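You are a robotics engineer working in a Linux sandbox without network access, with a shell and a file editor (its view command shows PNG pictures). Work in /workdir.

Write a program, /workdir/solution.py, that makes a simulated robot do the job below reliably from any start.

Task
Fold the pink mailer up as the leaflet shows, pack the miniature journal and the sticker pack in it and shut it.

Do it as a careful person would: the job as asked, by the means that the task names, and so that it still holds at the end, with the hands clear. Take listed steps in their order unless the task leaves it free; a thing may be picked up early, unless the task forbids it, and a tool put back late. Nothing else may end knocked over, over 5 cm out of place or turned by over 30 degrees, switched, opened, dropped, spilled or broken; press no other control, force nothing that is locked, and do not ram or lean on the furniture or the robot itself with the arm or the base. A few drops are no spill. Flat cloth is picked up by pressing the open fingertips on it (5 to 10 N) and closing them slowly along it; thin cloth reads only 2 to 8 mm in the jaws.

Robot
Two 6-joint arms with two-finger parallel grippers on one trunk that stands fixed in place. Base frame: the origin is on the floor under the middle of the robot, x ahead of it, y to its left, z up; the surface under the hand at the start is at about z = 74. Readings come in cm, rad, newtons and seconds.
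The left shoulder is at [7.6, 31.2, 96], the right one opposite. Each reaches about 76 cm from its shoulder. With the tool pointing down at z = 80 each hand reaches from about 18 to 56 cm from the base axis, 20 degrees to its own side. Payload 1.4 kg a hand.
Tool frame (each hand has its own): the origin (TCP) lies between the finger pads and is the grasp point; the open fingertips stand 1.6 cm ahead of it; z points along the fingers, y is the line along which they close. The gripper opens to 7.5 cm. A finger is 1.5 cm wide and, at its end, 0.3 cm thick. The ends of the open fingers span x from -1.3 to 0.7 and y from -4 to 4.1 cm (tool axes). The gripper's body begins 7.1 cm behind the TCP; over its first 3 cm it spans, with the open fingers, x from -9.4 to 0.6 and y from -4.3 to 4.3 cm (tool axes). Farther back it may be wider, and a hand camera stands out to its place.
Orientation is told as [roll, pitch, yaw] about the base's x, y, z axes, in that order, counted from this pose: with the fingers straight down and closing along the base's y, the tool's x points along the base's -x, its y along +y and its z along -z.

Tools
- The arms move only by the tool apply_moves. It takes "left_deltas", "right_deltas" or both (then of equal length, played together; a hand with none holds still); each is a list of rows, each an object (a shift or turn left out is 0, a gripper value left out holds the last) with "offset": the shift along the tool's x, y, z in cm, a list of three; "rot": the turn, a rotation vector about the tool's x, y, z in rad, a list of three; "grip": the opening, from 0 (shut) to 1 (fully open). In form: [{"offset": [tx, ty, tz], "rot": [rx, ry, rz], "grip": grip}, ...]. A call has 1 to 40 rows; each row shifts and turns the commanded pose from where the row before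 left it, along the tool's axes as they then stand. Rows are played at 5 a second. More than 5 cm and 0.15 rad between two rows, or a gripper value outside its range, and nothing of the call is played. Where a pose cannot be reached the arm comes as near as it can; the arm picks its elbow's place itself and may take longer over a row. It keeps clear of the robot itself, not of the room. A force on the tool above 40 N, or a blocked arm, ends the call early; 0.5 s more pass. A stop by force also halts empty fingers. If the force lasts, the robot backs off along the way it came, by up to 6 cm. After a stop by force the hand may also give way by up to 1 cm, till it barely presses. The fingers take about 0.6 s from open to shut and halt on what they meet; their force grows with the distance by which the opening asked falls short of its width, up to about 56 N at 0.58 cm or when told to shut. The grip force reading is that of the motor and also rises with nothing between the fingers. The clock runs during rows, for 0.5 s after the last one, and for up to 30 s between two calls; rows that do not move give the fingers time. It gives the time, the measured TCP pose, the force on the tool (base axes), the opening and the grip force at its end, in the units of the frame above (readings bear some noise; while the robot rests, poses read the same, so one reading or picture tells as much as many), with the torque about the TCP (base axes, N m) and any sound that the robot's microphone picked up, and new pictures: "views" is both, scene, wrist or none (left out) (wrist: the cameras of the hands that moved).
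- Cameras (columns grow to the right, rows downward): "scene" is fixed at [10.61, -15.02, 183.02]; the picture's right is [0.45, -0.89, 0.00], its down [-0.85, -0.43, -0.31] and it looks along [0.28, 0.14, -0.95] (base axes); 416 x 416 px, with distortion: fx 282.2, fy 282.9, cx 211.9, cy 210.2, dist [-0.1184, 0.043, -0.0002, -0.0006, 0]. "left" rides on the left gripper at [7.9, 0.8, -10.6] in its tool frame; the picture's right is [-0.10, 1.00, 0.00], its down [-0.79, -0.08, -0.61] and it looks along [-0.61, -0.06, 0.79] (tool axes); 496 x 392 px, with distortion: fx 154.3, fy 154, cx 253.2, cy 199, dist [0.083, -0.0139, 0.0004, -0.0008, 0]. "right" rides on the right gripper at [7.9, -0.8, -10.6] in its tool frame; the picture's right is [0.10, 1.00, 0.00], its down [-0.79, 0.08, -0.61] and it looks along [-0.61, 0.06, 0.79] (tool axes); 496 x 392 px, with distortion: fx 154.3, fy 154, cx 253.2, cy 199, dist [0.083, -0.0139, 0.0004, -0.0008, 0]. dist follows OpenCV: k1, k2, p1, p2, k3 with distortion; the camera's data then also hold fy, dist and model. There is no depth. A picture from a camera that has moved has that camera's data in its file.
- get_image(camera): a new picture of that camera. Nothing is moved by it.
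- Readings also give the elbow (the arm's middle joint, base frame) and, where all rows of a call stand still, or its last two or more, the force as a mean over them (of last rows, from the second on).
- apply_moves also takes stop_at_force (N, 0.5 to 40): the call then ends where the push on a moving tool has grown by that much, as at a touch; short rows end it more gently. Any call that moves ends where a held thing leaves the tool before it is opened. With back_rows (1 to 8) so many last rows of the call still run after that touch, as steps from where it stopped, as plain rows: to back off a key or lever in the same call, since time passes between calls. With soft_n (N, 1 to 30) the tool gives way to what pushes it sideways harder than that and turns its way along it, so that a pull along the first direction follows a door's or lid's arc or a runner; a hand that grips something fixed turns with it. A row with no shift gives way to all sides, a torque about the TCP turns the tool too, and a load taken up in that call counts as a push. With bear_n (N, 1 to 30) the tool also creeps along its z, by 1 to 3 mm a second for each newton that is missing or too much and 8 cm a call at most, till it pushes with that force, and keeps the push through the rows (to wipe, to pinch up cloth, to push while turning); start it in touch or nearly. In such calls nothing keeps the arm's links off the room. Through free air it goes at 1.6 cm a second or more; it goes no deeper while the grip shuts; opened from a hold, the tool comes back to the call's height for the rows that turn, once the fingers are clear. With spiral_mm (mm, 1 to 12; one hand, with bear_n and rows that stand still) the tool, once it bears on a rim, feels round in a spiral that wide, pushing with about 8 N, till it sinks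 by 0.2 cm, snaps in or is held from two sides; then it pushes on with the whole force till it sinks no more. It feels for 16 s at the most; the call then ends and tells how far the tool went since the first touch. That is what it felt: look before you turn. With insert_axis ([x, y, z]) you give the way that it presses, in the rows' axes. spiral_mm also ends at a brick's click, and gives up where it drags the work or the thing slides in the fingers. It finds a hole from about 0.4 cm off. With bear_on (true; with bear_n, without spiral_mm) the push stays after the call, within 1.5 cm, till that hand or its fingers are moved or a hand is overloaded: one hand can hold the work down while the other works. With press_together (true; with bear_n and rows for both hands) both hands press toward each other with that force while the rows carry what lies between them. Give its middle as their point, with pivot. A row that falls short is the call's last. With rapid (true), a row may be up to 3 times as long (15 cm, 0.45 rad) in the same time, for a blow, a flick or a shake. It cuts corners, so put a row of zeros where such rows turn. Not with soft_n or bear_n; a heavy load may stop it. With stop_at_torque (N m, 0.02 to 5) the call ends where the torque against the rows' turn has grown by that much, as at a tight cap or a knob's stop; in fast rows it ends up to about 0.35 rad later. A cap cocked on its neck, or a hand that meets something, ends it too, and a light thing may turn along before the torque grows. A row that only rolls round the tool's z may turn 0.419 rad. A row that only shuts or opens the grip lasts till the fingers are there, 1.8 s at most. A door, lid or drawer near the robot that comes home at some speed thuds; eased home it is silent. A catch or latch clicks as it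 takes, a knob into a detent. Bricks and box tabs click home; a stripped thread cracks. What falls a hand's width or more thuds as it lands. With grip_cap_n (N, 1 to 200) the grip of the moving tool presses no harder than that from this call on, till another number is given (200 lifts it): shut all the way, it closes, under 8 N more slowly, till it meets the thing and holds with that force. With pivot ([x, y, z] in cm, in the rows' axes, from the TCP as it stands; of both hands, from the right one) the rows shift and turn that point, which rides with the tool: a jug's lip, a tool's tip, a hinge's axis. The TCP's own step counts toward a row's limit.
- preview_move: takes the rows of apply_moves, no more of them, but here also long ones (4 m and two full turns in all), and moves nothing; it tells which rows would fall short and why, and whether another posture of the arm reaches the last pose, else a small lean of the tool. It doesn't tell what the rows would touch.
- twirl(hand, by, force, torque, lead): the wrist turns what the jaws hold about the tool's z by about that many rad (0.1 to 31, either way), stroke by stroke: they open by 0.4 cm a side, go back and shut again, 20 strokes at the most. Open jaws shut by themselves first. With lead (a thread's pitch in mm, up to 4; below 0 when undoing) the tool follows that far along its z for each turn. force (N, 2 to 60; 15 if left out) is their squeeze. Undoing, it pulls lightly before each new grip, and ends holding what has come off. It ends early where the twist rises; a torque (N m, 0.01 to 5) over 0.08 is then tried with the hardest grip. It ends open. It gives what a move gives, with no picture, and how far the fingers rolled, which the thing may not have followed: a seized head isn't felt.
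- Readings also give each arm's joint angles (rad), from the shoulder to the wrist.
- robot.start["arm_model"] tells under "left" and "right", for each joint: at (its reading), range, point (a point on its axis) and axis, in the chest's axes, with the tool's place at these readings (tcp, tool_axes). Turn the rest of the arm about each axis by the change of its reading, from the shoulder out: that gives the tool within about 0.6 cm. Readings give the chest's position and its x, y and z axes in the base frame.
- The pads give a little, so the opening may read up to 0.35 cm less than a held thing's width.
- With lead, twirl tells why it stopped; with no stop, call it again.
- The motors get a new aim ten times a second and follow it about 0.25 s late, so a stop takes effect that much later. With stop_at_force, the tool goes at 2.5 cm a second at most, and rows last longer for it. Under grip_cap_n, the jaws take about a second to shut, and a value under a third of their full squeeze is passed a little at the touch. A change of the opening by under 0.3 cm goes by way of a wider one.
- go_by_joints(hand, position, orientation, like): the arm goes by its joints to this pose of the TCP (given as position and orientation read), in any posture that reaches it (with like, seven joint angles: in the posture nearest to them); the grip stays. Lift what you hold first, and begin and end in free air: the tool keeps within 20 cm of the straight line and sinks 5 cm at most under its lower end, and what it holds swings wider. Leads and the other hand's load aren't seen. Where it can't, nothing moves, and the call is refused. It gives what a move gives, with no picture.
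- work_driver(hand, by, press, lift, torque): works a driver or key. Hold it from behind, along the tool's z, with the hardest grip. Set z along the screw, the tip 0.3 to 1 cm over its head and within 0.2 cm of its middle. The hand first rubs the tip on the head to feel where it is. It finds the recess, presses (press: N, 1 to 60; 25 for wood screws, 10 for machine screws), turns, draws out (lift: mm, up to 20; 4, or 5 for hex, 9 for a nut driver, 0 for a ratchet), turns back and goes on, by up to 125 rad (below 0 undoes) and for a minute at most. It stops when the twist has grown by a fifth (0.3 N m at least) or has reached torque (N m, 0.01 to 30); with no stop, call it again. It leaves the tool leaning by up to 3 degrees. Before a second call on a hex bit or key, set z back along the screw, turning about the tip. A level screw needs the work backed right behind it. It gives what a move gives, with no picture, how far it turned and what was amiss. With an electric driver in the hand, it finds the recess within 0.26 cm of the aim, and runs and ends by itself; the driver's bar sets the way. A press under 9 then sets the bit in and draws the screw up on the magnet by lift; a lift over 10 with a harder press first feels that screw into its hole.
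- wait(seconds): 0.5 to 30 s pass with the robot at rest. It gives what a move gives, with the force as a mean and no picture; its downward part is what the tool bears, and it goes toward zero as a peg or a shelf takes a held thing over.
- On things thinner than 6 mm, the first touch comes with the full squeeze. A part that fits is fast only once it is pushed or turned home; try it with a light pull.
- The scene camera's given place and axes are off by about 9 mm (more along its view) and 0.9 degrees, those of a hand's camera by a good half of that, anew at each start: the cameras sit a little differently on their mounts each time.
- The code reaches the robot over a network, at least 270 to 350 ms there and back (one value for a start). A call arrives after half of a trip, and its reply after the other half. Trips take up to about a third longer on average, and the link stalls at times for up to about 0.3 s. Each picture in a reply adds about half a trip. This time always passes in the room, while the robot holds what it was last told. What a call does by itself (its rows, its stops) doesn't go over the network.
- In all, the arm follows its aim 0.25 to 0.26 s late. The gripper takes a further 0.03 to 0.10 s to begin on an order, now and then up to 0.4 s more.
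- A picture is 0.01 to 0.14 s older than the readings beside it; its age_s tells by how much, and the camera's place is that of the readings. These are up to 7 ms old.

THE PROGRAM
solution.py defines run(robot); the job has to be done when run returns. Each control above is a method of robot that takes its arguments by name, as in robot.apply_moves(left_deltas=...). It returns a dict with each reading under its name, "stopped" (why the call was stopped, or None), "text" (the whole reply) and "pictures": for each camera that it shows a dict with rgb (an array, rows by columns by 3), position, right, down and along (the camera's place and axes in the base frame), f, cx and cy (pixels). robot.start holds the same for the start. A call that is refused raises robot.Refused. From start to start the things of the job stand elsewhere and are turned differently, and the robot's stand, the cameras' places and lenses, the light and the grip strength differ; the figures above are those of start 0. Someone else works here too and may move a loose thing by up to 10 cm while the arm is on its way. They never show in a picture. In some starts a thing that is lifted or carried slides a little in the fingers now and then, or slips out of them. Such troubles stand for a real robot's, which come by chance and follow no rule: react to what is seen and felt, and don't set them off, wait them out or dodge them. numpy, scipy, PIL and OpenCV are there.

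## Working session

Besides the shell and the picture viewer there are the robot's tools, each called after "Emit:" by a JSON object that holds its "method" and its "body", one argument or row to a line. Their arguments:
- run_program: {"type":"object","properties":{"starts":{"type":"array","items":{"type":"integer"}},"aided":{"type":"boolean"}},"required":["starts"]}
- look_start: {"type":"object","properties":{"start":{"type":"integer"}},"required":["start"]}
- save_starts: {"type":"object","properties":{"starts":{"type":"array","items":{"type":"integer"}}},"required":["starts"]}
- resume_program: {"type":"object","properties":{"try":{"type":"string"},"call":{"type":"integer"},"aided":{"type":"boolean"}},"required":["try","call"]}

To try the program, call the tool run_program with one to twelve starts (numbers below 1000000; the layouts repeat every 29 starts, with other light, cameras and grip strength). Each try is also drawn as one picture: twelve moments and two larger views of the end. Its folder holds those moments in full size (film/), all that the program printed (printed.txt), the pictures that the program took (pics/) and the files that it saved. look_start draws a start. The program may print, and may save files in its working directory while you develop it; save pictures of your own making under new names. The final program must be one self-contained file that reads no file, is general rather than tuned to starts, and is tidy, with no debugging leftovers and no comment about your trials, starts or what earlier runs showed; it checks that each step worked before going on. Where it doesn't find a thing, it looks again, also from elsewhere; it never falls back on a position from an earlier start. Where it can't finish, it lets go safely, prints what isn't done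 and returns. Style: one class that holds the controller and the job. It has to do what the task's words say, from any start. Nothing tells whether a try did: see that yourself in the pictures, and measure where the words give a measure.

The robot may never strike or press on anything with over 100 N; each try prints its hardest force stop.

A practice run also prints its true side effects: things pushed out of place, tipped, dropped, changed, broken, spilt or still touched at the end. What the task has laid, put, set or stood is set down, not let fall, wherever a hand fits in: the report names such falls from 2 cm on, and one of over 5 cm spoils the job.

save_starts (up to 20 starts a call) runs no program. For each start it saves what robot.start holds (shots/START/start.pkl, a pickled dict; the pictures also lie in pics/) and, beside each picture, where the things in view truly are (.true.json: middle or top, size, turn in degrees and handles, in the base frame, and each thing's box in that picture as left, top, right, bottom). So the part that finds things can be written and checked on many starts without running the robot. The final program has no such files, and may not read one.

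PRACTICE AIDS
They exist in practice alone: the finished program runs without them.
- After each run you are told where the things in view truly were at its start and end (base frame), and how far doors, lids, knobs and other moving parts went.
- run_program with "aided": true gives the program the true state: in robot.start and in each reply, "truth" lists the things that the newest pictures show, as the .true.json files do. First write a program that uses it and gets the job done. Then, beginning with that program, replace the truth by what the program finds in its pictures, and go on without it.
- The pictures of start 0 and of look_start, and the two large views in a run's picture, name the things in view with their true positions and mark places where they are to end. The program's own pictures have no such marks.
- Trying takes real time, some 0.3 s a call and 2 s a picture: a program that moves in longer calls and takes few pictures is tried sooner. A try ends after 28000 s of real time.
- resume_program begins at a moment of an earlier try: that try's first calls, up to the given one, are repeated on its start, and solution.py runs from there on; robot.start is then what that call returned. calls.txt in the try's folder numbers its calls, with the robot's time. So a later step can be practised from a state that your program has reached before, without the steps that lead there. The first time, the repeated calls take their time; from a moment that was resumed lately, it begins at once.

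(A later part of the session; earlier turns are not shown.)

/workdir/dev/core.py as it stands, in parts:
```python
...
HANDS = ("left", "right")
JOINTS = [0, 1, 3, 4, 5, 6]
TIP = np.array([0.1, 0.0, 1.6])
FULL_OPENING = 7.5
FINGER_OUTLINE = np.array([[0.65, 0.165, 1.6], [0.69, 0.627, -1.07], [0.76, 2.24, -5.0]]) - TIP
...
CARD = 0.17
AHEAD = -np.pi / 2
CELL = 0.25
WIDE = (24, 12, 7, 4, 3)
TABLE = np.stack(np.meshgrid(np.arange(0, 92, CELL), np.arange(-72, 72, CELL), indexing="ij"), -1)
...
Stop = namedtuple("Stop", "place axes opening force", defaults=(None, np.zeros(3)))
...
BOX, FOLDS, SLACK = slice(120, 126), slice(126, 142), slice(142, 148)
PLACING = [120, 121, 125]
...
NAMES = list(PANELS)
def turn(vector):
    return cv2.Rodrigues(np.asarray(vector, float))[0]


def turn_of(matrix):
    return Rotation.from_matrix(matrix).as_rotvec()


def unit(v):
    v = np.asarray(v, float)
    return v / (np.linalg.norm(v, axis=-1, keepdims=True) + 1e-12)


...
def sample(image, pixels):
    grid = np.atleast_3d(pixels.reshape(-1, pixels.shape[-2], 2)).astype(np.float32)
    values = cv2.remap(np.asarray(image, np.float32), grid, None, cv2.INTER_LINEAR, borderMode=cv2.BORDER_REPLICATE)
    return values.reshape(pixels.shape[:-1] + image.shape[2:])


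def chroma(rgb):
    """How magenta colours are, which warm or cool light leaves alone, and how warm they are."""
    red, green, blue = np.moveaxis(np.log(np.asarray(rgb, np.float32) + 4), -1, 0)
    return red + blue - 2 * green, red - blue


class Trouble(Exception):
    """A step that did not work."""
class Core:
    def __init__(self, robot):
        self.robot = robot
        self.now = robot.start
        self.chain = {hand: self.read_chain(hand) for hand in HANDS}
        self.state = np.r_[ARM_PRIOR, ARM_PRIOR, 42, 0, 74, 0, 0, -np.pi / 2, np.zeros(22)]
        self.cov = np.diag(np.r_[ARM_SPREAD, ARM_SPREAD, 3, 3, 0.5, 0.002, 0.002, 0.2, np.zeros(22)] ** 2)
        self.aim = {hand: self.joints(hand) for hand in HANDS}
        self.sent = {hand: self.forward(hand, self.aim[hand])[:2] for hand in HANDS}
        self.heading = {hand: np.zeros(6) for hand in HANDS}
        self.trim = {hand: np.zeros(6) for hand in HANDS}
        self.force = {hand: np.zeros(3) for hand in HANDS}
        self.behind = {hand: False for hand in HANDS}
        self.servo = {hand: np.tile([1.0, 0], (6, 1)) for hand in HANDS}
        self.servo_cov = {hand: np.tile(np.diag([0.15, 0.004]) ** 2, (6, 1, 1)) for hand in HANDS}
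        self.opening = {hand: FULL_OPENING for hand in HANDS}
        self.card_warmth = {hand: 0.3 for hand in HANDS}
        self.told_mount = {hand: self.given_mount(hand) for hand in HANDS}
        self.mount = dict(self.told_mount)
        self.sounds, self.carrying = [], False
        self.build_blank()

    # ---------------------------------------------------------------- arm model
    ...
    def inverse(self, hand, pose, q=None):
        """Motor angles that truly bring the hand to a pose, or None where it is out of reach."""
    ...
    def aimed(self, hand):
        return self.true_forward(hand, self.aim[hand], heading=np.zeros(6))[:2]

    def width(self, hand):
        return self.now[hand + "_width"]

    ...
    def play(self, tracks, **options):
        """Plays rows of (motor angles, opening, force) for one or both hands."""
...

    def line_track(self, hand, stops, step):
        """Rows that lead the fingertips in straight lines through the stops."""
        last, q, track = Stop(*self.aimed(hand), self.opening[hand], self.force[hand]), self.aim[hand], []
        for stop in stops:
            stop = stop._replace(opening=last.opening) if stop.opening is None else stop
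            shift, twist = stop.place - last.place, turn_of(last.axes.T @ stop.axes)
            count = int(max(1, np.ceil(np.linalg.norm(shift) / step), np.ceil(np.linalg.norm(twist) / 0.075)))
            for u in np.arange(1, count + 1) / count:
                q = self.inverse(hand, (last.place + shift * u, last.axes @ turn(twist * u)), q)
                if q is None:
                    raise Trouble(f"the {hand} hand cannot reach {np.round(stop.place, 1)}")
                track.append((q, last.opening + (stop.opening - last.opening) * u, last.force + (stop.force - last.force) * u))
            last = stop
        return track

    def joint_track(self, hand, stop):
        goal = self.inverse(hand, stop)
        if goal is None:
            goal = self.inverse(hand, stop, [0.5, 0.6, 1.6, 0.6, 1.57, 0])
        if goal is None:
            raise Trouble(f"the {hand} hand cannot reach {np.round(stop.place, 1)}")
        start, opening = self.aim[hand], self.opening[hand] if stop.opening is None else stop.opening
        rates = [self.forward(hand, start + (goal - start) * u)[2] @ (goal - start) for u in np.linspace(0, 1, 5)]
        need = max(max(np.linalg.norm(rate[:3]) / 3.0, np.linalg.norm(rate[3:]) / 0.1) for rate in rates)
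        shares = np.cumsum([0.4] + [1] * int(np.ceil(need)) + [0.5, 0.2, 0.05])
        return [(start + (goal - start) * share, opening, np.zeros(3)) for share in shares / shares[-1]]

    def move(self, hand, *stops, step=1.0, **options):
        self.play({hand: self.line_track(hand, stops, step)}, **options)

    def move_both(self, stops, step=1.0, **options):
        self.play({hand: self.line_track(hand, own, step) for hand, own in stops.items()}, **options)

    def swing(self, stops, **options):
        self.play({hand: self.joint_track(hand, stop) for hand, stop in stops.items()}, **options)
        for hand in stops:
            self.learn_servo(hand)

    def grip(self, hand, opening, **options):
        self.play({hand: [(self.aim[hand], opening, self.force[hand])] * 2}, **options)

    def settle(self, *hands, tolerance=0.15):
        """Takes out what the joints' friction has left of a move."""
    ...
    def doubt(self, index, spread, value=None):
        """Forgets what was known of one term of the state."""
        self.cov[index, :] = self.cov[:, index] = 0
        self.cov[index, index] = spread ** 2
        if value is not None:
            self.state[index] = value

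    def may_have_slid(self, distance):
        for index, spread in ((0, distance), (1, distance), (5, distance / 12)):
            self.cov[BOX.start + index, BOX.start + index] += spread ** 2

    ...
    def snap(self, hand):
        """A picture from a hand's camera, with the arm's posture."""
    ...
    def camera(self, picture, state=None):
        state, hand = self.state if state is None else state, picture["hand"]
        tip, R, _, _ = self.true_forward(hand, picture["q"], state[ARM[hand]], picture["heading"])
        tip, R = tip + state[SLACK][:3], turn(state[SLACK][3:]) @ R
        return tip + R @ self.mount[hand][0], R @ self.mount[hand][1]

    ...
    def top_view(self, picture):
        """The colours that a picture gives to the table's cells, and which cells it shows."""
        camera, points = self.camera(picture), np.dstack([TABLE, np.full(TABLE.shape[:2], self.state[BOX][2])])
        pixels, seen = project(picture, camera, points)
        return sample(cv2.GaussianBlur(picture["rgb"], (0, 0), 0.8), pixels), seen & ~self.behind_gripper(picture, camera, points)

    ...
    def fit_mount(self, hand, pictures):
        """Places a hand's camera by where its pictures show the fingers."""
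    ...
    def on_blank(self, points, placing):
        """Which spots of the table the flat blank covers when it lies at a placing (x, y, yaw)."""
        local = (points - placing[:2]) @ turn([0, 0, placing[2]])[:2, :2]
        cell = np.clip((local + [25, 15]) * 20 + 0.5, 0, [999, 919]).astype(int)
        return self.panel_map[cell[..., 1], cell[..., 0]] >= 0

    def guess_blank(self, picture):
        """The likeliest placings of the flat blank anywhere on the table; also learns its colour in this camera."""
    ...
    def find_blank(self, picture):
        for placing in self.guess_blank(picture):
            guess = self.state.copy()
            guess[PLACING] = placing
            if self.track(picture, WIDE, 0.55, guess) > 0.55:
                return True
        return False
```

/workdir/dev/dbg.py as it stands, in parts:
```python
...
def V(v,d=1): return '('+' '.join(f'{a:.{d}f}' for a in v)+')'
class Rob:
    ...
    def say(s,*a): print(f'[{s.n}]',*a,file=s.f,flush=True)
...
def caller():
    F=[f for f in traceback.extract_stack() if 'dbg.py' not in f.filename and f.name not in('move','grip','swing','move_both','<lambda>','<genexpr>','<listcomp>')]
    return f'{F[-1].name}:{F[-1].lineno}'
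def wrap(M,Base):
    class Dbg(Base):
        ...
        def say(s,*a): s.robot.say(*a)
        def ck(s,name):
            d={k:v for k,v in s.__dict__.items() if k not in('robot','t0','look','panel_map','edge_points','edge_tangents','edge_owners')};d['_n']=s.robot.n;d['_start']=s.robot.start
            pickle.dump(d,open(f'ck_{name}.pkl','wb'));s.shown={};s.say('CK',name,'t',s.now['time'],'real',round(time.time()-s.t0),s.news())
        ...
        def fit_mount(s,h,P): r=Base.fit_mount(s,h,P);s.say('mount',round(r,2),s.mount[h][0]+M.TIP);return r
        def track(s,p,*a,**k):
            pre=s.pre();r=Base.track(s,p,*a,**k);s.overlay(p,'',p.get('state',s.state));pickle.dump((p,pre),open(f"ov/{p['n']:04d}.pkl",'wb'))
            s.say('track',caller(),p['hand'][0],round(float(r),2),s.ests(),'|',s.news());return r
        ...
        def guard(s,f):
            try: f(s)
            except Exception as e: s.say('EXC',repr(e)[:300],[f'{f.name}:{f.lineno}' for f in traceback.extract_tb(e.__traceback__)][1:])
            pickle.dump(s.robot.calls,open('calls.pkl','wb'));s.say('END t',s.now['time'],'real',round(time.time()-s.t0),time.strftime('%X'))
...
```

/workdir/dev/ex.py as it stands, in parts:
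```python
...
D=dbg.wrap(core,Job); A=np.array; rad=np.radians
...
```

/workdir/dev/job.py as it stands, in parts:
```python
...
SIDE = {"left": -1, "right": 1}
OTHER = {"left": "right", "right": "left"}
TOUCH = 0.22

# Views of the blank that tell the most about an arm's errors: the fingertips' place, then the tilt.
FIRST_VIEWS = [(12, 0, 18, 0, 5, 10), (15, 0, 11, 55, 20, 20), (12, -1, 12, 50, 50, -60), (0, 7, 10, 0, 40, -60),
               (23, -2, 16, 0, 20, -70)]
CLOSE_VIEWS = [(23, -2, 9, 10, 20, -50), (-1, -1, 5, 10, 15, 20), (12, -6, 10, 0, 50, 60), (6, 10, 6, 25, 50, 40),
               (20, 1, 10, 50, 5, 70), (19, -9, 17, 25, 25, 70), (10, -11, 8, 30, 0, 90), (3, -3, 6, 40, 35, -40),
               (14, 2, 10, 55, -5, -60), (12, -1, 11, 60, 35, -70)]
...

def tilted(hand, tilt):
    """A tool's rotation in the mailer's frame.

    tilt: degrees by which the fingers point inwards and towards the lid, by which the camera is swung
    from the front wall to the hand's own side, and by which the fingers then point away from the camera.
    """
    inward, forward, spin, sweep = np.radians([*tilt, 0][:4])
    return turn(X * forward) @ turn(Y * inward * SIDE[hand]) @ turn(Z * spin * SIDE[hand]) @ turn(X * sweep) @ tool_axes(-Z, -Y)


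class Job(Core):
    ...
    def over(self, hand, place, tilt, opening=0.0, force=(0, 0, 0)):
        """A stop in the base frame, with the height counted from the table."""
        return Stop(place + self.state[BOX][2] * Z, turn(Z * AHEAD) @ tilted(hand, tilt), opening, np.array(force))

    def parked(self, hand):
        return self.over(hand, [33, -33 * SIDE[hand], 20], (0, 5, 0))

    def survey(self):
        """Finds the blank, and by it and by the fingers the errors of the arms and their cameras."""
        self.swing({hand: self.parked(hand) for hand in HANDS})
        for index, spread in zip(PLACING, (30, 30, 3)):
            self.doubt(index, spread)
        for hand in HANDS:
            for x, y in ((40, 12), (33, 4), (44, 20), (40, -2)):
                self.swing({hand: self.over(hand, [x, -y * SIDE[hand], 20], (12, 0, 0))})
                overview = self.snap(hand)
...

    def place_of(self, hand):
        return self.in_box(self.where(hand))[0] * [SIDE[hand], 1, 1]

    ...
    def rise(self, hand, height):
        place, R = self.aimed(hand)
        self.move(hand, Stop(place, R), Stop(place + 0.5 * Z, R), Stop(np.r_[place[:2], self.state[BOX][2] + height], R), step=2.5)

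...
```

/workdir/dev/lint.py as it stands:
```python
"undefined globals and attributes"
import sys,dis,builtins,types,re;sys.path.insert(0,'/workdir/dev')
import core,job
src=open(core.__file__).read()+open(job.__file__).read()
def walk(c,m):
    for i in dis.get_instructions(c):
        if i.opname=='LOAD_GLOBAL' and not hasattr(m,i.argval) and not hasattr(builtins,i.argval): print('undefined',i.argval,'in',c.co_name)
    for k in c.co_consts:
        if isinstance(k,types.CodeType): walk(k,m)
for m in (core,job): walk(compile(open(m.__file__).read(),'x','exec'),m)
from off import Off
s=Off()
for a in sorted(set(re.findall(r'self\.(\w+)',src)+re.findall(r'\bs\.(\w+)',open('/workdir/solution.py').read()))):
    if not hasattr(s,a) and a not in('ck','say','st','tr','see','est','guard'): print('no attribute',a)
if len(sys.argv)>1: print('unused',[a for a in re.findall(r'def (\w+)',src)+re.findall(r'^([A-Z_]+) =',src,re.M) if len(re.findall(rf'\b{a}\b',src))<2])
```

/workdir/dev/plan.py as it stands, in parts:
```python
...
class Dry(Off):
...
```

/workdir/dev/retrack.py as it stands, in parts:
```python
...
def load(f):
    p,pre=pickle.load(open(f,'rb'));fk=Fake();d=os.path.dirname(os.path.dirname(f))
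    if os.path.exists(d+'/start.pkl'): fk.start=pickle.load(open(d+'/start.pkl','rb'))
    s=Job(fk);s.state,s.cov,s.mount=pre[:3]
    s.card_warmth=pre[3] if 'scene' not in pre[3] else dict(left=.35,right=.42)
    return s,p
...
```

View /workdir/view/a.png

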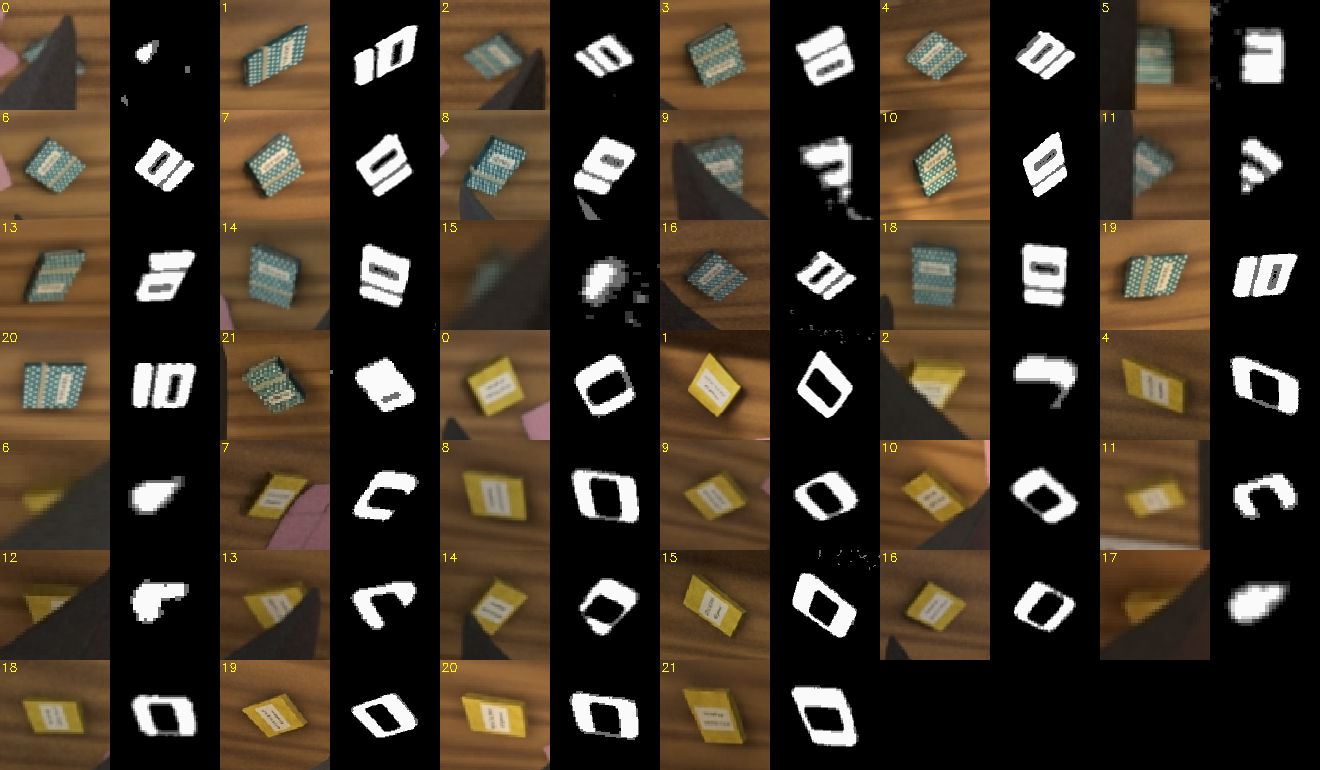

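```bash
cd /workdir; python3 - <<'E'
f='/workdir/dev/core.py';s=open(f).read()
s=s.replace('''CELL = 0.25
''','''ITEMS = {"journal": np.array([5.4, 7.8, 1.8]), "sticker pack": np.array([5.0, 7.0, 1.6])}
CELL = 0.25
''')
s+='''
    def item_cells(self, picture, name):
        """The table's cells that a picture shows in an item's colour, where they lie thickest."""
        colours, seen = self.top_view(picture)
        magenta, warmth = chroma(colours)
        warmth -= self.card_warmth[picture["hand"]]
        teal, yellow = (magenta + warmth < -0.4) & (magenta < 0), (magenta < -0.45) & (warmth > 0.3)
        mask = cv2.medianBlur((seen & (colours[..., 1] > 35) & (teal if name == "journal" else yellow)).astype(np.uint8), 3)
        thickest = TABLE.reshape(-1, 2)[cv2.GaussianBlur(mask.astype(np.float32), (0, 0), 3 / CELL).argmax()]
        return TABLE[(mask > 0) & (np.linalg.norm(TABLE - thickest, axis=2) < 8)]

    def find_item(self, picture, name, foot=0.0):
        """The placing (x, y, yaw) of an item that lies flat, and by how much its outline misses; or None."""
        cells, eye = self.item_cells(picture, name), self.camera(picture)[0] - [0, 0, self.state[BOX][2]]
        if len(cells) * CELL ** 2 < 7:
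            return None
        corners = np.array([[x, y, z] for x in (-0.5, 0.5) for y in (-0.5, 0.5) for z in (0, 1)]) * ITEMS[name]
        directions = np.array([turn([0, 0, angle])[:2, 0] for angle in np.radians(np.arange(0, 360, 10))]).T

        def misses(placing):
            rays = corners @ turn([0, 0, placing[2]]).T + [*placing[:2], foot] - eye
            return ((eye - rays * eye[2] / rays[:, 2:])[:, :2] @ directions).max(0) - (cells @ directions).max(0)

        fit = min((least_squares(misses, [*cells.mean(0), yaw], loss="soft_l1", f_scale=0.3) for yaw in (0, 0.8, 1.6, 2.4)),
                  key=lambda fit: fit.cost)
        return fit.x, np.sqrt(np.mean(fit.fun ** 2))

    def map_room(self, pictures):
        """For each cell of the table, how far it is to the things that stand at the back."""
        views, bare = 0, 0
        for picture in pictures:
            colours, seen = self.top_view(picture)
            magenta, warmth = chroma(colours)
            views, bare = views + seen, bare + (seen & (magenta < 0.05) & (warmth > self.card_warmth[picture["hand"]] + 0.22))
        taken = (bare <= 0.3 * views) & (TABLE[..., 0] > 48) & ~self.on_blank(TABLE, self.state[PLACING])
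        for placing in self.items.values():
            taken &= np.linalg.norm(TABLE - placing[:2], axis=2) > 6
        taken = cv2.morphologyEx(taken.astype(np.uint8), cv2.MORPH_OPEN, np.ones((11, 11)))
        self.room = cv2.distanceTransform(1 - taken, cv2.DIST_L2, 5) * CELL

    def room_at(self, points):
        return sample(self.room, (points[..., :2] - TABLE[0, 0])[..., ::-1] / CELL)
'''
s=s.replace('''        self.sounds, self.carrying = [], False
''','''        self.sounds, self.carrying = [], False
        self.items, self.room, self.bench = {}, np.full(TABLE.shape[:2], 99.0), np.array([40, 0, AHEAD])
''')
open(f,'w').write(s)

f='/workdir/dev/job.py';s=open(f).read()
a=s.index('    def survey');b=s.index('    def place_of')
s=s[:a]+'''    def in_reach(self, hand, stop):
        """By what margin of its joints an arm reaches a stop."""
        q, limits = self.inverse(hand, stop, READY), self.chain[hand]["range"]
        return -1 if q is None else min(*(q - limits[:, 0] - [0.1, 0.1, 0.42, 0.1, 0.16, 0.1]), *(limits[:, 1] - q - [0.1, 0.1, 0.3, 0.1, 0.16, 0.1]))

    def stretched(self, hand, stop):
        """A stop with the fingers pointing as much farther ahead as the arm needs."""
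        leaning = [stop._replace(axes=turn(-Y * np.radians(extra)) @ stop.axes) for extra in range(0, 52, 4)]
        return next((other for other in leaning if self.in_reach(hand, other) > 0), stop)

    def overview(self, hand):
        """A picture from high up that shows the flat blank, and where it seems to lie."""
        for x, y in ((40, 12), (33, 4), (44, 20), (40, -2)):
            self.swing({hand: self.over(hand, [x, -y * SIDE[hand], 20], (15, 3, 0))})
            picture = self.snap(hand)
            for placing in self.guess_blank(picture):
                return picture, placing
        raise Trouble("the mailer's blank is not to be seen")

    def survey(self):
        """Finds the blank, and by it and by the fingers the errors of the arms and their cameras."""
        self.swing({hand: self.parked(hand) for hand in HANDS})
        for index, spread in zip(PLACING, (30, 30, 3)):
            self.doubt(index, spread)
        pictures = []
        for hand in HANDS:
            overview, placing = self.overview(hand)
            x, y = middle_of(placing)
            aside = np.clip(3 - y * SIDE[hand], -3, 25)
            self.swing({hand: self.over(hand, [np.clip(x - 8, 30, 43), -aside * SIDE[hand], 8], (20, 5, 0))})
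            fingers = []
            for opening in (FULL_OPENING, 4, 0):
                self.grip(hand, opening)
                fingers.append(self.snap(hand))
            self.fit_mount(hand, fingers)
            if not self.find_blank(overview):
                raise Trouble("the mailer's blank is not as expected")
            self.track_blank(fingers[-1])
            pictures.append(overview)
            for stop in [self.over(hand, [40 + ahead, np.clip(y, -5, 5) - aside * SIDE[hand], z], tilt)
                         for aside, ahead, z, *tilt in FIRST_VIEWS] + [self.parked(hand)]:
                self.swing({hand: self.stretched(hand, stop)})
                pictures.append(self.snap(hand))
                self.track_blank(pictures[-1])
        for name in ITEMS:
            found = [sight for picture in pictures if (sight := self.find_item(picture, name))]
            if found:
                self.items[name] = min(found, key=lambda sight: sight[1])[0]
        self.map_room(pictures)
        self.bench = self.clear_placing(np.array([40, 1, AHEAD]), 3, 0)

    def track_blank(self, picture):
        return self.track(picture, WIDE, 0.55) > 0.55 or self.find_blank(picture)

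    def clear_placing(self, placing, gap, nearer):
        """The nearest placing at which the flat blank keeps a gap to the things at the back."""
        shifts = np.mgrid[-nearer:0.1:0.5, -22:22.1:0.5].reshape(2, -1).T
        outline = self.edge_points[::2, :2] @ turn(Z * placing[2])[:2, :2].T + placing[:2]
        lack = np.maximum(gap - self.room_at(outline + shifts[:, None]), 0)
        return placing + [*shifts[np.argmin(np.linalg.norm(shifts, axis=1) + 20 * lack.max(1) + lack.sum(1))], 0]

    # ---------------------------------------------------------------- the items

    def seek_item(self, hand, name):
        """Looks for an item where it was last seen, then all over the table."""
        spots = [self.items[name][:2]] if name in self.items else []
        for x, y in spots + [(x, -y * SIDE[hand]) for x, y in ((45, 35), (45, 12), (30, 35), (56, 25), (42, -4))]:
            for sideways in (0, 7):
                aside = np.clip(sideways - y * SIDE[hand], -2, 36 + sideways)
                self.swing({hand: self.stretched(hand, self.over(hand, [np.clip(x - 1, 28, 44), -aside * SIDE[hand], self.travel], (5, 0, 0)))})
                sight = self.find_item(self.snap(hand), name)
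                if sight is None:
                    break
                x, y, _ = self.items[name] = sight[0]
                if sight[1] < 0.45:
                    return sight[0]
        raise Trouble(f"the {name} is not to be seen lying flat")

    def at_item(self, placing, sweep, height, opening):
        R = turn(Z * placing[2]) @ tilted("right", (0, 0, 0, sweep))
        return Stop(np.r_[placing[:2], self.state[BOX][2] + height + 0.5 * abs(R[2, 0])] + 0.5 * R[:, 2] * [1, 1, 0], R, opening)

    def best_grasp(self, hand, placing, sweeps):
        """The way round (as a placing) and the sweep at which a hand reaches an item best, or None."""
        grasps = [(placing + Z * flip, sweep) for flip in (0, np.pi) for sweep in sweeps]
        margins = [min(self.in_reach(hand, stop := self.at_item(*grasp, height, 0)), 0.3 - abs(grasp[1]) / 500,
                       self.clearance(hand, stop) / 20) for grasp in grasps for height in (0, 6)]
        margins = np.reshape(margins, (-1, 2)).min(1)
        return grasps[margins.argmax()] if margins.max() > 0 else None

    def clearance(self, hand, stop):
        """How far a hand at a stop keeps from the robot's trunk, the things at the back and the table's right end."""
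        points = stop.place + HAND_HULL @ stop.axes.T
        heights = points[:, 2] - self.state[BOX][2]
        return min(np.maximum(points[:, 0] - 15.5, heights - 22).min(), (self.room_at(points) - 0.5 + 0.15 * heights).min(),
                   points[:, 1].min() + 57)

    def pull_item(self, hand, name):
        """Draws an item that cannot be grasped where it lies towards the arm, by a fingertip on its top."""
        spot, top = self.items[name][:2], ITEMS[name][2]
        way = [42, -34 * SIDE[hand]] - spot
        R = self.stretched(hand, self.over(hand, [*spot, top + 4], (5, 15, 0))).axes
        start = np.r_[spot, self.state[BOX][2] + top + 0.5]
        end, force = start + [*way, 0], np.r_[2 * unit(way), -5]
        self.swing({hand: Stop(start + 4 * Z, R, 0)})
        self.move(hand, Stop(start, R), Stop(start, R, 0, -5 * Z), Stop(start, R, 0, force), Stop(end, R, 0, force), Stop(end, R), Stop(end + 5 * Z, R))
        self.items[name] = self.items[name] + [*way, 0]

    def pick(self, hand, name, sweeps):
        """Grasps an item across its width; tells the placing and the sweep of the grasp."""
        for _ in range(7):
            grasp = self.best_grasp(hand, self.seek_item(hand, name), sweeps)
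            if grasp is None:
                self.pull_item(hand, name)
                continue
            placing, sweep = grasp
            self.swing({hand: self.at_item(placing, sweep, 6, FULL_OPENING)})
            sight = self.find_item(self.snap(hand), name)
            if sight is None or sight[1] > 0.6:
                continue
            self.items[name], change = sight[0], sight[0] - placing
            change[2] = (change[2] + np.pi / 2) % np.pi - np.pi / 2
            if np.linalg.norm(change * [1, 1, 8]) > 3:
                continue
            placing = placing + change
            self.move(hand, self.at_item(placing, sweep, 3, FULL_OPENING))
            self.settle(hand, tolerance=0.25)
            self.move(hand, self.at_item(placing, sweep, 0.35, FULL_OPENING), step=0.6)
            self.grip(hand, 0, grip_cap_n=25)
            if abs(self.width(hand) - ITEMS[name][0] + 0.1) < 0.45:
                self.carrying = True
                return placing, sweep
            self.release(hand, FULL_OPENING)
            self.rise(hand, 6)
        raise Trouble(f"the {name} could not be grasped")

    def release(self, hand, opening):
        self.carrying = False
        self.grip(hand, opening, grip_cap_n=200)

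    def put_aside(self, hand, name):
        """Moves an item out of the space that the blank and the hands need."""
        goal = np.array([self.bench[0] + 3, max(-self.bench[1] * SIDE[hand], 0) * -SIDE[hand] - 42 * SIDE[hand], AHEAD])
        placing, sweep = self.pick(hand, name, (0, 15, 30, 42, -15, -28))
        self.move(hand, self.at_item(placing, sweep, 1.5, 0))
        goal, sweep = max(((goal + Z * flip, sweep) for flip in (0, 0.5, -0.5, np.pi)), key=lambda grasp: min(self.in_reach(hand, self.at_item(*grasp, 6, 0)), 0.1))
        placing[2] = np.unwrap([goal[2], placing[2]])[1]
        self.move(hand, *[self.at_item(placing + (goal - placing) * u, sweep, 1.5, 0) for u in (0.5, 1)], step=1.5)
        self.move(hand, self.at_item(goal, sweep, 0.25, 0), step=0.4)
        self.release(hand, FULL_OPENING)
        self.items[name] = goal
        self.rise(hand, 8)

    # ---------------------------------------------------------------- squaring the blank up

    def drag_blank(self, share):
        """Slides the blank, under a fingertip of each hand, by a share of the way to where it is to be folded."""
        start, stops = self.state[PLACING], {hand: [] for hand in HANDS}
        twist = (self.bench[2] - start[2]) * share
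        for u in np.linspace(0, 1, 7):
            yaw = start[2] + twist * u
            middle = middle_of(start) + (middle_of(self.bench) - middle_of(start)) * min(2 * u * share, 1)
            placing = np.r_[middle - middle_of([0, 0, yaw]), yaw]
            middle = middle_of(self.clear_placing(placing, 2, 4) if u else start)
            for hand in HANDS:
                spot = middle - 11 * SIDE[hand] * turn(Z * twist * (u - 0.5))[:2, 1]
                stops[hand].append(self.stretched(hand, self.over(hand, [*spot, TOUCH + CARD], (25, 5, 0))))
        self.swing({hand: self.stretched(hand, own[0]._replace(place=own[0].place + 4 * Z)) for hand, own in stops.items()})
        self.move_both({hand: [own[0], own[0]._replace(force=-DRAG * Z)] for hand, own in stops.items()})
        for own in stops.values():
            ways = unit(np.gradient([stop.place for stop in own], axis=0))
            own[:] = [stop._replace(force=DRAG * (0.45 * way - Z)) for stop, way in zip(own, ways)]
        self.move_both(stops, step=0.6)
        self.move_both({hand: [own[-1]._replace(force=-DRAG * Z), own[-1]._replace(force=0 * Z), Stop(own[-1].place + 3 * Z, own[-1].axes)]
                        for hand, own in stops.items()})

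    def square_up(self):
        """Brings the flat blank to where both hands reach all of it, with its lid away from the robot."""
        for _ in range(9):
            self.may_have_slid(3)
            self.swing({hand: self.over(hand, [40, np.clip(self.state[BOX][1], -8, 12) - 15 * SIDE[hand], 16], (18, 5, 0)) for hand in HANDS})
            if not any([self.track_blank(self.snap(hand)) for hand in HANDS]):
                raise Trouble("the mailer's blank is not to be seen")
            self.state[BOX][5] = np.unwrap([AHEAD, self.state[BOX][5]])[1]
            miss = self.bench - self.state[PLACING]
            if np.all(np.abs(miss) < [0.9, 1.5, 0.06]):
                return
            share = 1 / np.ceil(abs(miss[2]) / 1.25)
            self.drag_blank(share)
            self.state[PLACING] += miss * share
        raise Trouble("the blank could not be slid into place")

    def calibrate(self):
        for hand in HANDS:
            self.swing({OTHER[hand]: self.stop(OTHER[hand], [30, -5, 18], (10, 10, 0))})
            for x, y, z, *tilt in CLOSE_VIEWS:
                stop = self.stop(hand, [x, y, z], tilt)
                if self.in_reach(hand, stop) > 0 and self.clearance(hand, stop) > 1:
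                    self.swing({hand: stop})
                    self.track_blank(self.snap(hand))
        self.cov[:BOX.start] = self.cov[:, :BOX.start] = 0

'''+s[b:]
s=s.replace('''def tilted(''','''def middle_of(placing):
    """The middle of the flat blank when it lies at a placing (x, y, yaw)."""
    return placing[:2] + 3 * turn(Z * placing[2])[:2, 1]


def tilted(''')
s=s.replace('''TOUCH = 0.22
''','''TOUCH = 0.22
DRAG = 5
HAND_HULL = np.array([[0, 0, 0], [-9.5, 5, -8], [-9.5, -5, -8], [0.6, 5, -8], [0.6, -5, -8], [-9.5, 5, -12], [-9.5, -5, -12],
                      [11.5, 0, -14.5], [-8, 3.5, -22], [-8, -3.5, -22], [-1, 3.5, -22], [-1, -3.5, -22]])
''')
open(f,'w').write(s)

f='/workdir/dev/core.py';s=open(f).read()
s=s.replace('''JOINTS = [0, 1, 3, 4, 5, 6]
''','''JOINTS = [0, 1, 3, 4, 5, 6]
READY = [0.3, 0.6, 1.6, 0.6, 1.57, 0]
''').replace('''[0.5, 0.6, 1.6, 0.6, 1.57, 0])''','READY)')
s=s.replace('''        self.sounds, self.carrying = [], False
''','''        self.sounds, self.carrying, self.travel = [], False, 14
''')
a=s.index('    def line_track');b=s.index('    def joint_track')
s=s[:a]+'''    def line_tracks(self, stops, step):
        """Rows that lead the fingertips of one or both hands, in step, in straight lines through their stops."""
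        last = {hand: Stop(*self.aimed(hand), self.opening[hand], self.force[hand]) for hand in stops}
        tracks, legs = {hand: [] for hand in stops}, list(zip(*stops.values()))
        for leg in legs:
            ways = {hand: (stop.place - last[hand].place, turn_of(last[hand].axes.T @ stop.axes)) for hand, stop in zip(stops, leg)}
            length = max(np.linalg.norm(shift) for shift, _ in ways.values())
            count = int(np.ceil(max(1, length / step, *(np.linalg.norm(twist) / 0.075 for _, twist in ways.values()))))
            shares = np.cumsum([1] * count + [0.5, 0.2] * int(leg is legs[-1] and length / count > 1.05))
            for (hand, (shift, twist)), stop in zip(ways.items(), leg):
                old, track = last[hand], tracks[hand]
                last[hand] = stop = stop._replace(opening=old.opening) if stop.opening is None else stop
                for u in shares / shares[-1]:
                    q = self.inverse(hand, (old.place + shift * u, old.axes @ turn(twist * u)), track[-1][0] if track else None)
                    if q is None:
                        raise Trouble(f"the {hand} hand cannot reach {np.round(stop.place, 1)}")
                    track.append((q, old.opening + (stop.opening - old.opening) * u, old.force + (stop.force - old.force) * u))
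        return tracks

'''+s[b:]
s=s.replace('''self.play({hand: self.line_track(hand, stops, step)}, **options)''','''self.move_both({hand: stops}, step, **options)''')
s=s.replace('''self.play({hand: self.line_track(hand, own, step) for hand, own in stops.items()}, **options)''','''self.play(self.line_tracks(stops, step), **options)''')
open(f,'w').write(s)
f='/workdir/dev/dbg.py';s=open(f).read()
s=s.replace('''        def track(s,p''','''        def find_item(s,p,name,*a):
            r=Base.find_item(s,p,name,*a);t=p['truth'].get('miniature journal' if name=='journal' else name)
            s.say('item',caller(),p['n'],name[0],r and (V([*r[0][:2],np.degrees(r[0][2])%180]),round(float(r[1]),2)),t and V([*t['centre'][:2],t['yaw']%180]));return r
        def track(s,p''')
open(f,'w').write(s)
E
cat >> dev/ex.py <<'E'

def away(s):
    "ends with the cameras turned from the mailer"
    s.swing({h:s.parked(h) for h in HANDS});s.swing({h:s.over(h,[24,-42*SIDE[h],20],(0,0,-80)) for h in HANDS})
E
cat > solution.py <<'E'
import sys; sys.path.insert(0,'/workdir/dev')
from ex import *
def exp(s):
    s.survey();s.say('bench',s.bench);s.ck('survey')
    for h,n in zip(HANDS,ITEMS): s.put_aside(h,n)
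    s.ck('aside');s.square_up();s.ck('square');s.calibrate();s.ck('cal');away(s)
def run(robot): D(robot).guard(exp)
E
python3 dev/lint.py; cat > /tmp/t.py <<'E'
import sys,glob;sys.path.insert(0,'/workdir/dev')
from retrack import *
from plan import Dry
for f in sorted(glob.glob('runs/077*/ov/*.pkl')):
    s,p=load(f);[s.doubt(i,v) for i,v in zip(PLACING,(30,30,3))];s.find_blank(p)
    for n in ITEMS:
        t=time.time();r=s.find_item(p,n);print(n,r[0][:2],np.degrees(r[0][2])%180,r[1],time.time()-t);s.items[n]=r[0]
    s.map_room([p]);print(s.clear_placing(A([40,1,AHEAD]),3,0))
    d=Dry(*s.state[PLACING][:2],np.degrees(s.state[125]));d.items=s.items;d.below=0.3
    d.find_item=lambda p,n:(d.items[n].copy(),.1);d.track_blank=lambda p:True
    for h,n in zip(HANDS,ITEMS):
        d.swing({h:d.parked(h) for h in HANDS});d.width=lambda h:ITEMS[n][0];d.put_aside(h,n)
    d.touch=NAMES;d.square_up()
d.calibrate()
E
python3 /tmp/t.py 2>&1 | cut -c1-200
```

```text
journal [44.07 37.32] 139.99998794492262 0.6234005210512311 0.072509765625
sticker pack [ 38.67 -33.42] 158.377847150793 0.26674366863454013 0.061168670654296875
[ 40.   -21.    -1.57]
journal [42.58 31.81] 24.07852316155508 0.45718655862165336 0.08395981788635254
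sticker pack [ 51.3  -24.93] 86.72258082624893 0.2720664710183933 0.058267831802368164
[ 40.   -18.5   -1.57]
journal [48.13 36.25] 80.00001062018903 0.30505678054015056 0.06158304214477539
sticker pack [ 68.2  -16.99] 1.2681238060781446 0.30615484892854705 0.0529177188873291
[ 40.   -16.5   -1.57]
Traceback (most recent call last):
  File "/tmp/t.py", line 7, in <module>
    t=time.time();r=s.find_item(p,n);print(n,r[0][:2],np.degrees(r[0][2])%180,r[1],time.time()-t);s.items[n]=r[0]
                                             ~^^^
TypeError: 'NoneType' object is not subscriptable
```

```bash
cd /workdir; sed -i 's/(bare <= 0.3 \* views)/(bare < 0.3 * views)/; s/colours\[..., 1\] > 35/colours[..., 1] > 15/' dev/core.py; sed -i 's/r=s.find_item(p,n);/r=s.find_item(p,n) or (A([36,47,2.3]),0);/' /tmp/t.py; python3 /tmp/t.py 2>&1 | cut -c1-200
```

```text
journal [44.08 37.29] 139.99999629795252 0.5080787754759533 0.10182857513427734
sticker pack [ 38.67 -33.42] 158.377847150793 0.26674366863454013 0.0979459285736084
[40.    1.   -1.57]
journal [42.58 31.81] 24.07852316155508 0.45718655862165336 0.07875227928161621
sticker pack [ 51.3  -24.93] 86.72258082624893 0.2720664710183933 0.061144351959228516
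[40.    1.   -1.57]
journal [48.13 36.25] 80.00001062018903 0.30505678054015056 0.06425309181213379
sticker pack [ 68.2  -16.99] 1.2681238060781446 0.30615484892854705 0.053429603576660156
[40.    1.   -1.57]
journal [36. 47.] 131.78029288008932 0 0.043131113052368164
sticker pack [ 38.34 -10.02] 87.04249698275714 0.1859161158927557 0.0713205337524414
[40.    9.5  -1.57]
```

```bash
cd /workdir; python3 - <<'E'
f='/workdir/dev/core.py';s=open(f).read()
s=s.replace('''            return ((eye - rays * eye[2] / rays[:, 2:])[:, :2] @ directions).max(0) - (cells @ directions).max(0)
''','''            beyond = (eye - rays * eye[2] / rays[:, 2:])[:, :2] @ directions - (cells @ directions).max(0)
            top, whole = beyond[1::2].max(0), beyond.max(0)
            return 0.8 * np.clip(0, top, whole) + 0.2 * whole
''')
open(f,'w').write(s)
E
python3 /tmp/t.py 2>&1 | cut -c1-100
```

```text
journal [43.88 36.95] 140.69165007033297 0.25216627779332845 0.1720566749572754
sticker pack [ 38.63 -33.13] 161.54620500191348 0.11530147266822627 0.15105080604553223
[40.    1.   -1.57]
journal [42.42 31.59] 23.758100913555378 0.27610157878692687 0.07092785835266113
sticker pack [ 51.21 -24.67] 86.42768162040028 0.13945838341138153 0.0569455623626709
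[40.    1.   -1.57]
journal [47.98 35.99] 81.25833478838913 0.16044570902987793 0.06818842887878418
sticker pack [ 68.23 -17.01] 176.21946032790302 0.28029992108556917 0.07474899291992188
[40.    1.   -1.57]
journal [36. 47.] 131.78029288008932 0 0.03636813163757324
sticker pack [38.31 -9.84] 86.76429955089995 0.08530368259356991 0.05570387840270996
[40.    9.5  -1.57]
<module>:12/put_aside:209/pick:193 r left front ear:tip 0.3 @[-13.5 -15.4   0.3]
```

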